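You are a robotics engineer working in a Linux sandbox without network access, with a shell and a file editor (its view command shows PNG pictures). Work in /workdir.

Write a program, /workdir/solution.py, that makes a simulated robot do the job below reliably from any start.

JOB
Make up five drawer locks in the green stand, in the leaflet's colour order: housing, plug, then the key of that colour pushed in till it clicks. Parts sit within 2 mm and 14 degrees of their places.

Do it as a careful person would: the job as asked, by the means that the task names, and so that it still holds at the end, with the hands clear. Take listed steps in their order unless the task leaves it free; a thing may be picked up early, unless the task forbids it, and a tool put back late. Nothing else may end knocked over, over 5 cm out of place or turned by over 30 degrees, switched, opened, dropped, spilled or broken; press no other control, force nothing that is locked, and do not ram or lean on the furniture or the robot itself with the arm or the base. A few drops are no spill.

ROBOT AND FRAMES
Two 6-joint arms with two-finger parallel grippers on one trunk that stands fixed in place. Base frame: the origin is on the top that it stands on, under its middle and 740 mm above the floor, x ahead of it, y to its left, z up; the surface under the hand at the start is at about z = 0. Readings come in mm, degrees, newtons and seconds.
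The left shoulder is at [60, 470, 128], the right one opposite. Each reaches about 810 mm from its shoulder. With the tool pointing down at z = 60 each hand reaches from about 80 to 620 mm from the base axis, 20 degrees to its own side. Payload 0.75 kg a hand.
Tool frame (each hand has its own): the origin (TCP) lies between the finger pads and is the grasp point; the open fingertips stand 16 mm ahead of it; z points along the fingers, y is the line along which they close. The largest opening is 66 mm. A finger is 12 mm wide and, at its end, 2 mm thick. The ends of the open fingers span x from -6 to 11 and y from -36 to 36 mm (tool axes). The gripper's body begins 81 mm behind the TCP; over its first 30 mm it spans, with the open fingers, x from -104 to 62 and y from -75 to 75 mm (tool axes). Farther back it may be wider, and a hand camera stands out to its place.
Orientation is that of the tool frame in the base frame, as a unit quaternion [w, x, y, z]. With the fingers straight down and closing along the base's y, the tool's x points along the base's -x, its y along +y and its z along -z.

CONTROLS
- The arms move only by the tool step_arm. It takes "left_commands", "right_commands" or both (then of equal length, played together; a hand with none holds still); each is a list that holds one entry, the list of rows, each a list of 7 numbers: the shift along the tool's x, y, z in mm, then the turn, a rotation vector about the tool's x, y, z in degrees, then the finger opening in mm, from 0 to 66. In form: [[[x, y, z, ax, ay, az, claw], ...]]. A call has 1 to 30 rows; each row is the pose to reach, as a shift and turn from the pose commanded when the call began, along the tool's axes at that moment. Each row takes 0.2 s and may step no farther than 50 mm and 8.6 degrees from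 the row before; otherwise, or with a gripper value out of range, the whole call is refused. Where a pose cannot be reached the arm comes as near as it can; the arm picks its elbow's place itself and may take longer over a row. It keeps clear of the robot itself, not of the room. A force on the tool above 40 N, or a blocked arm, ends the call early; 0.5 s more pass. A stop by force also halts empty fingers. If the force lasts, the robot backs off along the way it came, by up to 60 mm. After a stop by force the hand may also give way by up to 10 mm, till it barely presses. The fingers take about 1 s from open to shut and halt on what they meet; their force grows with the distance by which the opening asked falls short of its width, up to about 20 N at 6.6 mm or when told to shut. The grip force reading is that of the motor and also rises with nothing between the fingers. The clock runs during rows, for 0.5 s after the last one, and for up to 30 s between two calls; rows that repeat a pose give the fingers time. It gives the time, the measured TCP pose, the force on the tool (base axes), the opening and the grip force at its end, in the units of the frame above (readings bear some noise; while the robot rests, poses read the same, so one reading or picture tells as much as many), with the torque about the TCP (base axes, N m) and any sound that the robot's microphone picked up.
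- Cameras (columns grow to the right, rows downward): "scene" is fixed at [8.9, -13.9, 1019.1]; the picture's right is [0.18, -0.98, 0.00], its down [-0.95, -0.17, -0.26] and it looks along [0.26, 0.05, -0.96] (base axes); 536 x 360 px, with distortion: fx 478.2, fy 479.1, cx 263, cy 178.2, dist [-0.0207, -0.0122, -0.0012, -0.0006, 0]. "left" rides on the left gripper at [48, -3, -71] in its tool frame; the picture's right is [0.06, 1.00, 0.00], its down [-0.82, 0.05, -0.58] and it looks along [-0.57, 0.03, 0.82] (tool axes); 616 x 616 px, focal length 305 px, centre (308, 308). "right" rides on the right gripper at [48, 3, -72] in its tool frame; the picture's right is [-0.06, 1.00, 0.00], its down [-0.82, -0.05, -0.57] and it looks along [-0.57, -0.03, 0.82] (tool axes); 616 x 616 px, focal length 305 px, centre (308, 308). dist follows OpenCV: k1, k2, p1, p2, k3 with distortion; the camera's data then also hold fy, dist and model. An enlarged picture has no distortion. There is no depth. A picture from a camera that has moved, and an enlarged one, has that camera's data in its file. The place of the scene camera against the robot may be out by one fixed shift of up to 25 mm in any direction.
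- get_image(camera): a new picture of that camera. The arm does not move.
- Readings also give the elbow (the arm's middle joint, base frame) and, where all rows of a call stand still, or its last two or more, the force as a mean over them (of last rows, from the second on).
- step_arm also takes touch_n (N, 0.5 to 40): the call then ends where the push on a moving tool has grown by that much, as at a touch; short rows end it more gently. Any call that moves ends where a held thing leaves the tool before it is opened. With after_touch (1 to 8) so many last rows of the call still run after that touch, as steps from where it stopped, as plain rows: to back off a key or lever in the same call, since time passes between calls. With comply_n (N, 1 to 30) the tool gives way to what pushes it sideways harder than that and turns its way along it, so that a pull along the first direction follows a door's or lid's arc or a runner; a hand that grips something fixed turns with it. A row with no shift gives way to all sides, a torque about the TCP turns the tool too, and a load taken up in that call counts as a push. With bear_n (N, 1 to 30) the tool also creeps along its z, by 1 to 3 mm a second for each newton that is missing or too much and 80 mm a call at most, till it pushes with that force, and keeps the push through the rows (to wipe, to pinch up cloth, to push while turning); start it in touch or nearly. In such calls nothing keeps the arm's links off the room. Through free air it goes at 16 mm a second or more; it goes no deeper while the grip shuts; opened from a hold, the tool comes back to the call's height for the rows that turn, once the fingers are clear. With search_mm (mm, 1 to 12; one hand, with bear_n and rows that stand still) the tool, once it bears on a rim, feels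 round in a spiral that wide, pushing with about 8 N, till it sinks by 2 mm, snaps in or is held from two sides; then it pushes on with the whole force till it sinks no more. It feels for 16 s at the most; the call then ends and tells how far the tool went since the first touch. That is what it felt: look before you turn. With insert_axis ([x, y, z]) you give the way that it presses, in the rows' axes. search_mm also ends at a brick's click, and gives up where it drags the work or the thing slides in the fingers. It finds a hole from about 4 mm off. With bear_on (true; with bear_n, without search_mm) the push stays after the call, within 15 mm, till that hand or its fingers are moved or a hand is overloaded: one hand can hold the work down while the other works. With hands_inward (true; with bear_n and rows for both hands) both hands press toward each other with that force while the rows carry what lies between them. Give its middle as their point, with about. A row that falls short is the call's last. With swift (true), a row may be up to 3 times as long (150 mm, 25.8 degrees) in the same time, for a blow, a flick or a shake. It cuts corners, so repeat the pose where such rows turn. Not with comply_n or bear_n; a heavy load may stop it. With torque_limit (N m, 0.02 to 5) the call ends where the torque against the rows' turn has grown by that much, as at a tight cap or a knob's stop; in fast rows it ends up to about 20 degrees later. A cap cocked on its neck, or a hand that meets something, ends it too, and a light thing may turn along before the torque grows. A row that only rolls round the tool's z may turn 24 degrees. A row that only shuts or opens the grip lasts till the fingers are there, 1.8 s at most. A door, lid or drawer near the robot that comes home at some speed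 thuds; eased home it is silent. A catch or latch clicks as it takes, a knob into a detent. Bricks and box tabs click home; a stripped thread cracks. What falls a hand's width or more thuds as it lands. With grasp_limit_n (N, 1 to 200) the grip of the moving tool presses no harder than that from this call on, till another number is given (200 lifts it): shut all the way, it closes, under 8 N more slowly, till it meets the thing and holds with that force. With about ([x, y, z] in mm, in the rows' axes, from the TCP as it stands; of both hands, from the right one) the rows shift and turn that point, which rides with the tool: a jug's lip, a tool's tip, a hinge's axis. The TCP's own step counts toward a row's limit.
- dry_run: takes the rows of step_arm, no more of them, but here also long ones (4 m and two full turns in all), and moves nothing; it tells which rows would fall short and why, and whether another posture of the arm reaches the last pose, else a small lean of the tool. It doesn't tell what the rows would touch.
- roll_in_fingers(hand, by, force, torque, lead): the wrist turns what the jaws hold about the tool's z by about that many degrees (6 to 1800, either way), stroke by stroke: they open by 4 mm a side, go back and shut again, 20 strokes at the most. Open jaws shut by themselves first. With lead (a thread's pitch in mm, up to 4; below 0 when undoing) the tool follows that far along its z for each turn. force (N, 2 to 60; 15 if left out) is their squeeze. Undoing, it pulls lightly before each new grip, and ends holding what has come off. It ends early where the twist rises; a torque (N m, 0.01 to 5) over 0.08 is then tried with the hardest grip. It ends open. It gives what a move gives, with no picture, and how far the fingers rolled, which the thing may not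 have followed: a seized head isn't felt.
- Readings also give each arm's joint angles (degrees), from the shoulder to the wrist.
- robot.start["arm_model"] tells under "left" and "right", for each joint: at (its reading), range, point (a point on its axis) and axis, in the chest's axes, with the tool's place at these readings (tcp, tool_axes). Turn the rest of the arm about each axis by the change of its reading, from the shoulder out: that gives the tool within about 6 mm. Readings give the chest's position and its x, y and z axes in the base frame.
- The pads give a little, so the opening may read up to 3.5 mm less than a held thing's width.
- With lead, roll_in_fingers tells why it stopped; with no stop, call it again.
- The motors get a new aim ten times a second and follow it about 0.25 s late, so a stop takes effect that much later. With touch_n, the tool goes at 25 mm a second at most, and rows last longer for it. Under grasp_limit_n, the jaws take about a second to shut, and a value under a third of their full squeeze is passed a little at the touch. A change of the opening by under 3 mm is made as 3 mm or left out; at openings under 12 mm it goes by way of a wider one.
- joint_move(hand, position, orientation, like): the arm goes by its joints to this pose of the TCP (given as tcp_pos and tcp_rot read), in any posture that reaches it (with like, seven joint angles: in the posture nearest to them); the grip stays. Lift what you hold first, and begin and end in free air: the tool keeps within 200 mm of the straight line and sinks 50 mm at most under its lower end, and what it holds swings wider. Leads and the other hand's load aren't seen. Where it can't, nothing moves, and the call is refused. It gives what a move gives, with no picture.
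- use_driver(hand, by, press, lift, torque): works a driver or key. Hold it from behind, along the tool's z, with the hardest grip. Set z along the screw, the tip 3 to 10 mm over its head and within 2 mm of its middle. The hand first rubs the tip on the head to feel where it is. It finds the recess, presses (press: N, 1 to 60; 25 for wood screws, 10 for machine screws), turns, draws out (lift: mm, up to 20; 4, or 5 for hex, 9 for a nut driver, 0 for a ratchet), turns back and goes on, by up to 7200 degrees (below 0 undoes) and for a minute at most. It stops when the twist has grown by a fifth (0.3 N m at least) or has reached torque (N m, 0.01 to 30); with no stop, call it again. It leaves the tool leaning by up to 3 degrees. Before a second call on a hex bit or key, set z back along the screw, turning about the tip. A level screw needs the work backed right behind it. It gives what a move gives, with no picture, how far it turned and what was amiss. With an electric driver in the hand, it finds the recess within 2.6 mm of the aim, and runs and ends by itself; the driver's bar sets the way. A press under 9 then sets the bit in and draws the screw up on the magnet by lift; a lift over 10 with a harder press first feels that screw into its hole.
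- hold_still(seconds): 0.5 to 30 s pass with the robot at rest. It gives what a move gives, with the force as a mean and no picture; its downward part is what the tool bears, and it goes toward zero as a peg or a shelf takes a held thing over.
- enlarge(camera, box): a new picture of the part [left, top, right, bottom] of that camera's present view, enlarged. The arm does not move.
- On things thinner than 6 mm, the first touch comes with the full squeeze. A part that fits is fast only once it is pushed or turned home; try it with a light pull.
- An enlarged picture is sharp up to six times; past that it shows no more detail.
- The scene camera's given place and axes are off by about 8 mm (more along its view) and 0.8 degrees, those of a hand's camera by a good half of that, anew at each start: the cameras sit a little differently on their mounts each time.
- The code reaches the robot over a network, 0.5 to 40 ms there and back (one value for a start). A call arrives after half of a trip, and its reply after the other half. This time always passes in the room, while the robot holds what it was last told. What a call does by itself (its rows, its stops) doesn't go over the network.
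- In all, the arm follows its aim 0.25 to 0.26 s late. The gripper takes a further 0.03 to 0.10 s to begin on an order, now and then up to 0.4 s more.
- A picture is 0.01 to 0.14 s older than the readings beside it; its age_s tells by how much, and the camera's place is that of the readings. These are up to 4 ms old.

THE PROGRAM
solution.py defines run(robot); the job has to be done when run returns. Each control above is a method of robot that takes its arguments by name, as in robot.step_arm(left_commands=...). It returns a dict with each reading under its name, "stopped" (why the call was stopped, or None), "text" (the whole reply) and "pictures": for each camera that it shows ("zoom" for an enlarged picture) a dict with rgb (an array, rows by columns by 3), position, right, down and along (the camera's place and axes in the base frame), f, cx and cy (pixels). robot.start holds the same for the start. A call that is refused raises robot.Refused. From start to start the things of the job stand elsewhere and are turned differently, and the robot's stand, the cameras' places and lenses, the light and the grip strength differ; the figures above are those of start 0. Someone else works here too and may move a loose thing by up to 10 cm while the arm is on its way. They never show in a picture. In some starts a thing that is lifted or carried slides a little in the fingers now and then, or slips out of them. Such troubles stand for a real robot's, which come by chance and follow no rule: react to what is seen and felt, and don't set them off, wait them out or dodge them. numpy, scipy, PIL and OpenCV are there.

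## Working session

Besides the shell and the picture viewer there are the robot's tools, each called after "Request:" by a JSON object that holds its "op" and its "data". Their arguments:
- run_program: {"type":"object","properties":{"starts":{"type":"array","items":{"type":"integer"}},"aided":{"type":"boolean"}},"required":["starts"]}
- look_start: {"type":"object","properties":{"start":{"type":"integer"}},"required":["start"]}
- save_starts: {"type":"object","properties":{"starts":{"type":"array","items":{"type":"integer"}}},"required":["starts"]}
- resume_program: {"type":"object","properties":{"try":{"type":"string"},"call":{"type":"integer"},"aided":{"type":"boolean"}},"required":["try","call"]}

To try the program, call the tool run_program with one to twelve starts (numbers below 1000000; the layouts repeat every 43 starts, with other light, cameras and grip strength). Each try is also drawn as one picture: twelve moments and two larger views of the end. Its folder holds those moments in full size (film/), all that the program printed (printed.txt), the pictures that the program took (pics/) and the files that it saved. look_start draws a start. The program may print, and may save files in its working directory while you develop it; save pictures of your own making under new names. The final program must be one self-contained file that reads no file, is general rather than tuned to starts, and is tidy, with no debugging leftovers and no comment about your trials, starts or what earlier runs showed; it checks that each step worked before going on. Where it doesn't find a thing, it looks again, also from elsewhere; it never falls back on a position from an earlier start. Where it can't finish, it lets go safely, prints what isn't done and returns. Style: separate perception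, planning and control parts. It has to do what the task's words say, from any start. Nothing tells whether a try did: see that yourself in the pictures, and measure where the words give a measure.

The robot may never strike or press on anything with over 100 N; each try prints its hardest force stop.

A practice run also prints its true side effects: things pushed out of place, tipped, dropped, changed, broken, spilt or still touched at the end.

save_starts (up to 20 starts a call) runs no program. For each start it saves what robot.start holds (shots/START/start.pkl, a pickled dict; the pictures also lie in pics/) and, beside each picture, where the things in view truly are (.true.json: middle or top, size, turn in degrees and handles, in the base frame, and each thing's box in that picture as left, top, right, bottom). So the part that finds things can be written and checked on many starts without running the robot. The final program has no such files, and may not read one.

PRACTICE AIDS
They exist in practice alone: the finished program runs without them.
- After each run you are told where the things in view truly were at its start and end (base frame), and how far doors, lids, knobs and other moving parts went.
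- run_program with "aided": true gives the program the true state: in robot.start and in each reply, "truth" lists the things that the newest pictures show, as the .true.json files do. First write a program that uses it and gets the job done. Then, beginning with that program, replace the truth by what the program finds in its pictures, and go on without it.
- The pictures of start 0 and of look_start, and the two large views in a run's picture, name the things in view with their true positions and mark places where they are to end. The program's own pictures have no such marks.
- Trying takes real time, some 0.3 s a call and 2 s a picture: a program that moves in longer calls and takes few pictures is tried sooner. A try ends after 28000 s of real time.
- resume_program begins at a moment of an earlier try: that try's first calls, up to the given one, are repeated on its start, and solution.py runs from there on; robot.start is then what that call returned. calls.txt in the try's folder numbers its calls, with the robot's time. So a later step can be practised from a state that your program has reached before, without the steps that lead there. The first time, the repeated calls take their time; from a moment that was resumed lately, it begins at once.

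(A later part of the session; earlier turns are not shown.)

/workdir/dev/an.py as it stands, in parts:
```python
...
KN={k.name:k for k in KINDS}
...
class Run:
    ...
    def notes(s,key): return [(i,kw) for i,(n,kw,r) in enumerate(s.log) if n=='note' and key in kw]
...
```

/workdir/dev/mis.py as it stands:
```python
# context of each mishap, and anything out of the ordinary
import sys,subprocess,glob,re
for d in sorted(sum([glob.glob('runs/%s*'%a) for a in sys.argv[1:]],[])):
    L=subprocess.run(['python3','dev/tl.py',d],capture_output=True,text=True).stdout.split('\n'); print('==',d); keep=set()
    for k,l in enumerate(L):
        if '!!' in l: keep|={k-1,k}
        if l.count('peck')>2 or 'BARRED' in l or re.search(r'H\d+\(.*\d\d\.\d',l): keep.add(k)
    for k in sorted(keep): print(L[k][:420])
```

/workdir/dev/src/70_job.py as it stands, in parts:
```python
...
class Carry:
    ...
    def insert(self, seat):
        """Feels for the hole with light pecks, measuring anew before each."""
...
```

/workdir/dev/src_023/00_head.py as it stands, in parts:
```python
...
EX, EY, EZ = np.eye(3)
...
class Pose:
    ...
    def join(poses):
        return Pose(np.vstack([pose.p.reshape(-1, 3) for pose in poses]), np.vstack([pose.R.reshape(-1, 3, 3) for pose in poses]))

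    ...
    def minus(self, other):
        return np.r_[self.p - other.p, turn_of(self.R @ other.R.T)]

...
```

```bash
cd /workdir; export OMP_NUM_THREADS=1 OPENBLAS_NUM_THREADS=1; cp -r dev/src dev/src_024; python3 dev/mis.py 024 | cut -c1-330 | head -50; python3 - <<'E'
import sys; sys.path.insert(0,'dev')
from an import *
R=Run('024_start24')
print(R.notes('leaflet')[-1][1]['leaflet'].p,R.notes('leaflet')[-1][1]['leaflet'].yaw)
print([ (i,kw['part'].p.round(),kw['part'].R[:,2].round(2),kw['cost']) for i,kw in R.notes('pick')][-22:])
E
```

```text
== runs/024_start22
654 c259 t367 PICK plug l c33 (398.6 -6.5 33.0) lean10 2nd69(0.2 -0.1 -1.1) g(-0.5 0.1 4.5) H69(-1.2 -0.1 0.1 -3.7 -0.1 0.5) SEAT c37 H75 S62 H71 S64 peck12.6(0.2 -0.5) drv0.4 S66 IN78/83(0.1 0.6 -1.2 0.3) 
1102 c455 t609 PICK key r c0 (269.8 -261.4 59.0) lean18 2nd66(0.4 -0.2 0.2) g(-0.3 -0.5 1.5) H74(0.9 -1.7 -2.1 -6.8 -1.5 -0.6) SEAT c9 H78 S68 H74 S64 peck10.0(-0.2 -1.0) <snap> drv1.5 S61 IN71/75(-0.0 -0.1 0.1 -0.2) 
== runs/024_start23
524 c207 t323 PICK housing r c46 (450.1 22.8 24.0) lean19 2nd76(0.5 0.2 -0.9) g(-0.2 -0.1 -1.7) H73 SEAT c55 H82 S73 H77 S73 peck1.6(1.2 1.3) H81(-0.6 0.2 -1.1 6.5 3.6 -2.3) S72 peck5.6(0.5 -0.0) drv10.2 S76 IN78/84(0.1 0.2 -0.3 -0.2) 
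== runs/024_start24
249 c81 t144 PICK housing l c133 (304.1 337.4 11.0) lean39 2nd60(-0.1 0.2 0.7) g(0.6 -0.0 0.6) H72(0.0 -0.3 0.0 -3.5 0.2 -1.4) REST(210.0 -200.0 24.0) c110 H71 down(2.9 0.5 0.8) 
310 c111 t194 PICK housing r c29 (213.0 -200.4 24.1) lean1 2nd67(0.1 -0.4 0.1) g(-0.8 -0.1 -0.3) H61 SEAT c48 H74 S71 H76 S72 peck2.8(-0.7 2.4) H74(0.2 0.3 -2.0 10.3 -1.6 0.5) S72 peck0.8(-0.9 0.5) H71 S68 peck0.8(0.3 0.9) H72(0.0 -0.0 -1.0 4.5 1.1 0.5) S67 peck-0.1(0.6 1.6) H72 S64 peck-0.4(0.7 1.5) H74 S70 peck-0.4(-0.6 1.2) H
956 c405 t549 PICK plug l c37 (420.5 103.3 33.0) lean9 2nd63(0.9 0.6 -1.6) g(0.2 -0.0 -0.2) H66(-0.0 0.2 -2.0 3.9 0.1 0.1) SEAT c51 H72 S62 H67 S61 peck12.5(-1.0 0.9) drv7.6 S57 IN70/77(-0.3 0.7 -1.8 -0.2) 
1129 c483 t645 PICK plug r c33 (437.3 -33.8 33.1) lean10 2nd67(-0.2 -1.0 1.4) g(1.6 0.2 -1.4) H70(0.3 -0.3 -0.7 -4.6 -0.4 0.3) SEAT c50 H75 S68 H76 S68 peck12.0(0.1 -0.4) drv7.2 S63 IN77/82(0.1 0.5 -0.9 -2.8) 
1278 c554 t740 PICK plug r c28 (185.1 46.8 33.1) lean1 2nd64(-0.3 -0.4 0.0) g(0.9 -0.3 -1.7) H70(0.1 -0.2 -0.5 -3.2 0.6 0.5) SEAT c44 H69 S72 H69 S71 peck11.8(-0.1 0.0) drv6.9 S59 IN74/79(-0.0 0.8 -1.4 -1.8) 
1486 c636 t840 PICK key r c-7 (371.5 -353.1 59.0) lean1 2nd68(-0.1 -0.1 -0.2) g(-0.6 0.3 -0.0) H65 SEAT c2 H76 S64 H77 S66 peck-0.3(1.7 2.3) H72(-0.9 0.1 5.2 0.4 3.4 0.4) S67 peck0.4(0.5 2.0) H72(-1.0 -0.0 -0.0 -0.2 5.0 0.1) S62 peck6.9(-0.6 0.2) <snap> drv0.1 S66 IN81/83(-0.4 0.2 -0.7 1.2) 
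1723 c738 t957 PICK key r c-7 (382.2 -209.7 59.0) lean2 2nd65(0.1 0.0 -0.3) g(-0.1 -0.3 -0.2) STOP stopped in row 2 (right hand): the held thing left the tool; 
1748 !!the right arm was stopped: stopped in row 2 (right hand): the held thing left the tool; the commanded pose is now the measured one 
1815 c768 t1015 PICK key l cinf (475.7 -158.0 3.9) lean0 
1819 !!no grasp fits a key 
1885 c785 t1050 PICK key l cinf (476.0 -158.1 3.7) lean0 
1889 !!no grasp fits a key 
1952 c802 t1081 PICK key l cinf (476.2 -158.0 3.7) lean0 
1956 !!no grasp fits a key 
2019 c819 t1109 PICK key l cinf (476.3 -158.0 2.9) lean0 
2023 !!no grasp fits a key 
2088 c836 t1139 PICK key l cinf (476.5 -157.9 2.9) lean0 
2092 !!no grasp fits a key 
2154 c853 t1170 PICK key l cinf (476.3 -157.8 3.8) lean0 
2158 !!no grasp fits a key 
2224 c870 t1202 PICK key l cinf (476.5 -157.8 2.9) lean0 
2228 !!no grasp fits a key 
2393 c931 t1294 PICK key l cinf (475.8 -157.9 3.8) lean0 
2397 !!no grasp fits a key 
2459 c948 t1333 PICK key l cinf (476.0 -157.7 3.8) lean0 
2463 !!no grasp fits a key 
2524 c965 t1364 PICK key l cinf (476.5 -158.0 2.9) lean0 
2528 !!no grasp fits a key 
== runs/024_start26
1074 c451 t614 PICK plug l c76 (437.0 342.2 33.0) lean34 2nd66(-0.4 0.0 -0.3) g(0.1 -0.1 -0.1) H67(0.9 0.1 -0.9 -6.3 -0.7 -9.8) REST(210.0 -180.0 33.0) c98 H66 down(4.8 -1.2 -2.4) 
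1200 c511 t708 PICK plug r c26 (210.4 -188.0 33.1) lean1 2nd63(0.2 0.1 -0.4) g(0.6 -0.1 -0.1) H59(-0.4 -0.2 -0.2 -3.1 -0.1 -0.2) SEAT c44 H60 S52 H65 S49 peck12.2(-0.2 0.2) drv4.8 S51 IN65/72(0.2 1.0 -2.7 0.2) 
1501 c635 t870 PICK key r c34 (205.0 -393.6 59.0) lean1 2nd62(-0.1 0.4 -1.3) g(-0.1 1.2 -0.7) H74 SEAT c2 STOP stopped in row 12 (right hand): the held thing left the tool 
1535 !!the right arm was stopped: stopped in row 12 (right hand): the held thing left the tool; the commanded pose is now the measured one S44 IN20/2(2.7 -4.9 19.3 -3.7) S53 IN22/2(-2.7 3.7 16.4 -4.7) 
== runs/024_start27
1000 c417 t581 PICK plug r c59 (246.5 117.8 33.0) lean12 2nd40(1.5 -5.3 4.3) g(0.6 0.1 0.9) H62(0.4 -0.3 -2.2 -4.2 1.7 0.6) REST(110.0 -90.0 33.0) c96 H68 down(-1.1 0.4 -0.3) 
== runs/024_start34
252 c84 t149 PICK housing l c50 (213.6 408.6 24.1) lean1 2nd65(-0.1 -0.0 0.6) g(0.1 -0.2 -0.6) H60 SEAT c46 H69 S64 H72 S68 peck-0.3(0.3 0.5) H71 S68 peck0.3(0.2 -0.7) H70 S64 peck-0.3(-0.1 -0.4) H66 S63 peck7.3(-0.5 0.3) drv6.7 S55 IN71/81(-0.1 0.1 0.0 -1.3) 
== runs/024_start37
== runs/024_start7
435 c167 t275 PICK housing l c104 (159.3 155.7 13.0) lean40 2nd57(-0.3 0.0 -0.2) g(-0.1 -0.6 0.1) H64(-0.0 0.1 0.0 3.4 0.2 1.2) REST(420.0 -140.0 24.0) c105 H67 down(1.6 -3.3 2.4) 
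504 c201 t327 PICK housing r c30 (420.9 -141.4 24.0) lean1 2nd74(-0.4 -0.3 1.1) g(0.5 -0.4 -0.7) H55 SEAT c43 H69(-0.1 0.0 0.6 0.1 0.2 -11.1) S77 SEAT c44 H70 S76 H71 S78 peck5.2(-0.1 0.2) drv6.1 S74 IN76/83(-0.1 -0.2 0.3 -0.3) 
[ 486.45 -147.96    3.3 ] -83.28840162823877
[(1801, array([ 476., -156.,    2.]), array([ 0.26, -0.96, -0.07]), np.float64(inf)), (1815, array([ 476., -158.,    4.]), array([ 0.24, -0.97, -0.  ]), np.float64(inf)), (1871, array([ 478., -155.,    2.]), array([ 0.25, -0.97, -0.06]), np.float64(inf)), (1885, array([ 476., -158.,    4.]), array([ 0.24, -0.97, -0.  ]), np.float64(inf)), (1938, array([ 476., -156.,    2.]), array([ 0.25, -0.97, -0.05]), np.float64(inf)), (1952, array([ 476., -158.,    4.]), array([ 0.24, -0.97, -0.  ]), np.float64(inf)), (2005, array([ 475., -156.,    3.]), array([ 0.25, -0.97, -0.04]), np.float64(inf)), (2019, array([ 476., -158.,    3.]), array([ 0.25, -0.97, -0.01]), np.float64(inf)), (2074, array([ 476., -156.,    3.]), array([ 0.25, -0.97, -0.04]), np.float64(inf)), (2088, array([ 477., -158.,    3.]), array([ 0.24, -0.97, -0.  ]), np.float64(inf)), (2140, array([ 476., -156.,    3.]), array([ 0.25, -0.97, -0.04]), np.float64(inf)), (2154, array([ 476., -158.,    4.]), array([ 0.24, -0.97,  0.  ]), np.float64(inf)), (2211, array([ 475., -156.,    2.]), array([ 0.25, -0.97, -0.05]), np.float64(inf)), (2224, array([ 477., -158.,    3.]), array([ 0.24, -0.97, -0.  ]), np.float64(inf)), (2278, array([ 375., -317.,   59.]), array([ 0.05, -0.04,  1.  ]), np.float64(5.8611246154669745)), (2295, array([ 375., -317.,   59.]), array([0.02, 0.02, 1.  ]), np.float64(-6.10673153879195)), (2380, array([ 475., -156.,    2.]), array([ 0.25, -0.97, -0.04]), np.float64(inf)), (2393, array([ 476., -158.,    4.]), array([ 0.24, -0.97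,  0.  ]), np.float64(inf)), (2446, array([ 476., -156.,    3.]), array([ 0.25, -0.97, -0.04]), np.float64(inf)), (2459, array([ 476., -158.,    4.]), array([ 0.24, -0.97, -0.  ]), np.float64(inf)), (2510, array([ 476., -156.,    2.]), array([ 0.25, -0.97, -0.05]), np.float64(inf)), (2524, array([ 477., -158.,    3.]), array([ 0.25, -0.97, -0.01]), np.float64(inf))]
```

View /workdir/runs/024_start24/film.png

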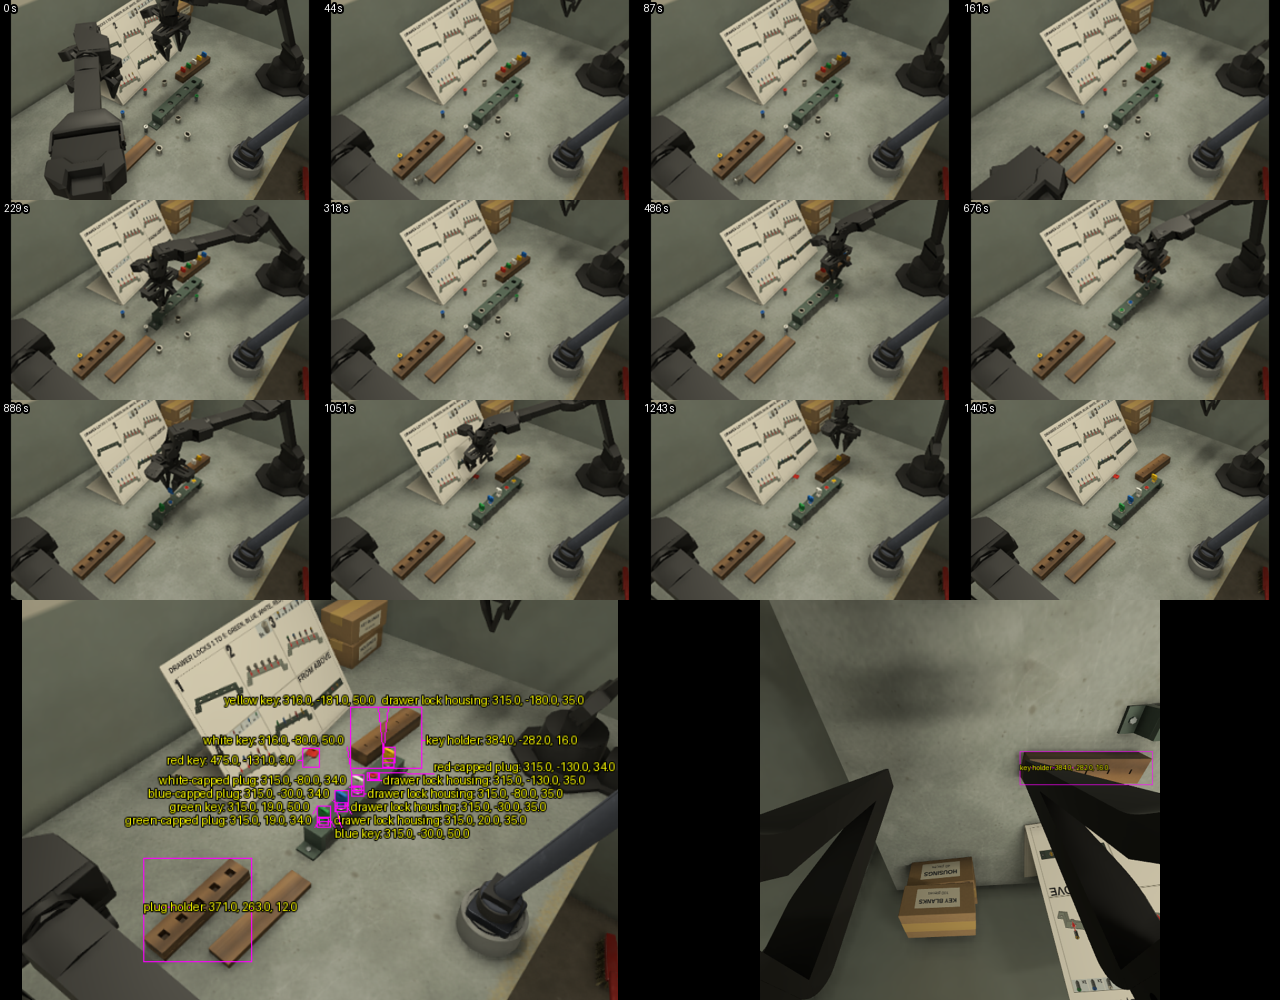

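```bash
cd /workdir; export OMP_NUM_THREADS=1 OPENBLAS_NUM_THREADS=1; cat > dev/slip.py <<'E'
from an import *
f=lambda a:'('+' '.join('%.1f'%x for x in np.ravel(a))+')'
for d in sorted(sum([glob.glob('runs/%s*'%a) for a in sys.argv[1:]],[])):
    R=Run(d)
    for i,(n,kw,r) in enumerate(R.log):
        if 'left the tool' in str(r.get('stopped')):
            print('==',d,i); side='left' if 'left_commands' in kw else 'right'
            pk=[k for j,k in R.notes('pick') if j<i][-1]; js=[j for j in range(i-14,i+3) if R.log[j][0]=='step_arm'][-7:]
            c=pk['part'](KN[pk['kind']].middle); T=min(R.log[js[0]][2]['truth'],key=lambda t:np.linalg.norm(np.array(t['centre'])-c))['name']
            for j in js:
                r=R.log[j][2]; t=min([t for t in r['truth'] if t['name']==T],key=lambda t:np.linalg.norm(np.array(t['centre'])-r[side+'_tcp_pos']),default={})
                print(j,r['time_s'],f(r[side+'_tcp_pos']),r[side+'_grip_width'],r[side+'_finger_force'],f(r[side+'_contact_force']),len(R.log[j][1].get(side+'_commands',[[]])[0]),r.get('heard'),T,t.get('centre'),t.get('yaw'),t.get('tilt'))
E
python3 dev/slip.py 021 022 023 024
```

```text
== runs/021_start1 1175
1165 578.8 (196.3 -241.9 59.8) 32.6 0.0 (-2.5 -3.1 -0.8) 2 None green key [191.0, -245.0, 31.0] -125.0 0
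1168 580.1 (196.8 -242.1 60.1) 23.1 32.6 (-2.4 -3.4 2.0) 3 None green key [190.0, -245.0, 31.0] -124.0 1
1169 581.6 (196.9 -241.0 87.6) 23.1 32.8 (0.2 0.5 -3.7) 5 None green key [190.0, -243.0, 59.0] -124.0 1
1170 582.5 (196.5 -241.5 110.0) 23.1 32.7 (0.7 0.5 -3.3) 2 None green key [190.0, -244.0, 81.0] -124.0 1
1175 584.4 (203.1 -217.0 150.6) 0.0 25.8 (-0.2 -0.3 -0.7) 27 None green key [218.0, -337.0, 3.0] -85.0 90
1176 585.3 (203.1 -217.0 150.6) 0.0 25.1 (-0.7 -0.4 -0.8) 2 None green key [218.0, -337.0, 3.0] -85.0 90
1177 587.0 (203.3 -217.2 150.6) 33.0 0.1 (-0.4 0.0 0.0) 3 None green key [218.0, -337.0, 3.0] -85.0 90
== runs/023_start10 1695
1685 985.5 (229.0 -225.1 66.4) 33.1 0.1 (-0.7 0.7 -1.9) 2 None white key [228.0, -231.0, 31.0] -75.0 0
1688 986.9 (229.0 -225.0 66.6) 23.3 27.1 (-0.3 0.6 -0.1) 3 None white key [229.0, -230.0, 31.0] -74.0 1
1689 988.4 (228.5 -226.0 94.1) 23.3 27.4 (-0.7 -0.7 -4.4) 5 None white key [229.0, -231.0, 58.0] -74.0 0
1690 989.4 (227.2 -225.7 116.7) 23.3 27.3 (-0.3 -0.1 -3.9) 2 None white key [228.0, -230.0, 80.0] -74.0 1
1695 991.9 (265.4 -166.3 134.7) 0.0 19.8 (-0.9 0.5 0.2) 11 None white key [287.0, -112.0, 3.0] -30.0 90
1696 992.8 (265.4 -166.3 134.7) 0.0 20.6 (-0.2 -0.5 -0.5) 2 None white key [287.0, -112.0, 3.0] -30.0 90
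1697 994.3 (265.4 -166.3 134.7) 33.0 0.0 (1.6 1.8 0.6) 3 None white key [287.0, -112.0, 3.0] -30.0 90
== runs/023_start19 1525
1519 851.4 (232.0 -296.5 57.6) 33.6 0.0 (-1.3 -0.6 -1.0) 2 None yellow key [228.0, -298.0, 31.0] -69.0 0
1520 852.3 (232.6 -295.9 57.9) 33.6 0.0 (-2.3 -1.9 -1.3) 2 None yellow key [228.0, -298.0, 31.0] -69.0 0
1523 853.6 (232.8 -295.4 58.4) 23.4 28.5 (-0.2 -0.5 0.2) 3 None yellow key [229.0, -298.0, 31.0] -70.0 2
1524 855.2 (234.2 -293.0 85.2) 23.4 27.7 (0.1 0.8 -4.3) 5 None yellow key [230.0, -295.0, 58.0] -69.0 2
1525 856.5 (235.7 -294.3 108.2) 0.0 19.7 (0.3 0.3 0.6) 2 None yellow key [229.0, -296.0, 31.0] -69.0 0
1526 857.5 (235.7 -294.3 108.2) 0.0 18.9 (0.0 0.3 -0.1) 2 None yellow key [229.0, -296.0, 31.0] -69.0 0
1527 859.0 (235.5 -294.3 108.2) 33.0 0.1 (-0.8 -0.6 -0.1) 3 None yellow key [229.0, -296.0, 31.0] -69.0 0
== runs/024_start24 1743
1737 967.7 (390.8 -203.0 56.9) 33.2 0.1 (1.3 0.5 2.9) 2 None red key [388.0, -210.0, 31.0] -93.0 0
1739 968.6 (390.3 -202.5 56.9) 33.2 0.2 (-0.6 -0.2 -1.0) 2 None red key [388.0, -210.0, 31.0] -93.0 0
1741 970.0 (390.0 -201.9 57.2) 23.5 22.9 (-0.5 -0.4 0.6) 3 None red key [389.0, -210.0, 31.0] -93.0 0
1742 971.5 (390.3 -201.8 80.6) 23.5 23.0 (0.5 0.2 -3.1) 5 None red key [389.0, -210.0, 54.0] -93.0 0
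1743 973.0 (391.7 -203.1 105.2) 0.0 16.3 (-1.6 -1.8 -0.4) 2 None red key [475.0, -131.0, 3.0] 59.0 90
1744 973.9 (391.8 -203.0 105.2) 0.0 16.2 (-1.5 -1.6 0.4) 2 None red key [475.0, -131.0, 3.0] 59.0 90
1745 975.5 (391.7 -203.1 105.2) 32.9 0.1 (0.8 -0.3 0.7) 3 None red key [475.0, -131.0, 3.0] 59.0 90
== runs/024_start26 1530
1520 893.1 (202.2 -384.2 58.3) 33.3 0.1 (-0.6 -1.7 -0.1) 2 None white key [205.0, -392.0, 31.0] -77.0 0
1523 894.4 (202.8 -384.1 58.5) 23.4 29.2 (-3.5 -1.5 4.5) 3 None white key [206.0, -392.0, 31.0] -79.0 1
1524 895.9 (204.2 -383.3 86.4) 23.4 29.4 (0.5 -0.2 -3.7) 5 None white key [207.0, -391.0, 59.0] -79.0 1
1525 896.8 (203.9 -383.2 108.4) 23.4 28.7 (0.8 -0.3 -3.6) 2 None white key [208.0, -391.0, 80.0] -79.0 1
1530 900.5 (310.8 -75.1 121.0) 0.0 20.1 (-2.3 -4.8 -0.7) 12 None white key [300.0, -104.0, 48.0] -99.0 89
1531 901.5 (311.4 -74.5 120.6) 0.0 20.6 (2.5 4.0 1.8) 2 None white key [300.0, -104.0, 48.0] -99.0 89
1532 903.0 (311.4 -75.0 120.7) 33.0 0.1 (-2.0 -1.8 -1.2) 3 None white key [300.0, -104.0, 48.0] -99.0 89
```

```bash
cd /workdir; export OMP_NUM_THREADS=1 OPENBLAS_NUM_THREADS=1; python3 - <<'E'
import sys; sys.path.insert(0,'dev')
from an import *
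f=lambda a:'('+' '.join('%.1f'%x for x in np.ravel(a))+')'
for d in sorted(glob.glob('runs/02[1-4]*')):
    R=Run(d); k=0; out=[]
    for i,(n,kw,r) in enumerate(R.log):
        if n!='note': continue
        if 'grasp' in kw: k=0
        if 'creep' in kw and k>0: k=9
        if 'held' in kw:
            k+=1; m=kw['held'].minus(kw['guess']); mid=kw['held'](-3*EZ)-kw['guess'](-3*EZ)
            if k<=2 and (np.linalg.norm(mid)>2.6 or np.abs(m[3:5]).max()>6): out.append('%d %s#%d %s'%(i,kw['kind'],k,f(np.r_[mid,m[3:]])))
    print(d,out)
E
```

```text
runs/021_start1 ['1353 key#1 (5.9 -0.1 2.9 0.6 -2.6 0.8)']
runs/021_start4 []
runs/022_start17 ['1313 plug#1 (-0.7 -0.2 0.2 -1.4 -22.3 -2.4)', '1488 plug#1 (-3.4 -0.1 -0.7 12.0 -0.4 -16.5)', '2305 key#1 (0.4 0.8 1.8 0.8 -8.2 0.6)', '2652 key#1 (-5.1 0.1 5.4 -1.8 1.1 1.2)']
runs/022_start30 []
runs/022_start31 []
runs/022_start6 ['1040 plug#1 (0.5 -0.1 0.4 11.6 2.7 9.7)', '1787 key#1 (-2.1 -0.4 1.9 -2.4 0.1 -0.2)']
runs/023_start10 ['821 plug#2 (-0.3 0.1 2.6 -1.6 0.4 -1.8)', '1202 plug#1 (-0.1 0.1 1.1 -4.3 6.0 15.9)', '1863 key#1 (6.1 -0.2 4.8 -0.3 -0.8 0.4)']
runs/023_start19 []
runs/023_start2 ['627 housing#1 (-8.2 -0.4 -0.0 5.3 46.8 8.9)']
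runs/023_start25 []
runs/023_start30 ['1083 plug#1 (2.9 -0.5 0.5 -0.5 1.1 0.9)', '1544 key#2 (0.2 -0.1 2.8 -0.0 -0.0 -0.1)']
runs/023_start5 ['770 housing#1 (0.3 0.1 -0.3 -7.4 -0.0 -7.3)']
runs/024_start22 ['1131 key#1 (0.8 -1.3 -2.1 -6.8 -1.5 -0.6)', '1237 key#1 (0.7 -0.6 -2.6 -1.1 -0.9 0.2)']
runs/024_start23 []
runs/024_start24 []
runs/024_start26 ['1099 plug#1 (0.9 0.1 -0.9 -6.3 -0.7 -9.8)', '1172 plug#1 (-2.2 -0.1 1.7 -3.0 -0.6 0.3)', '1335 key#1 (0.2 0.1 4.4 1.7 0.8 0.2)', '1341 key#2 (-1.2 -0.0 2.4 -0.6 0.7 -0.9)', '1615 key#1 (7.1 1.2 3.9 0.5 -8.7 -1.8)']
runs/024_start27 []
runs/024_start34 []
runs/024_start37 []
runs/024_start7 []
```

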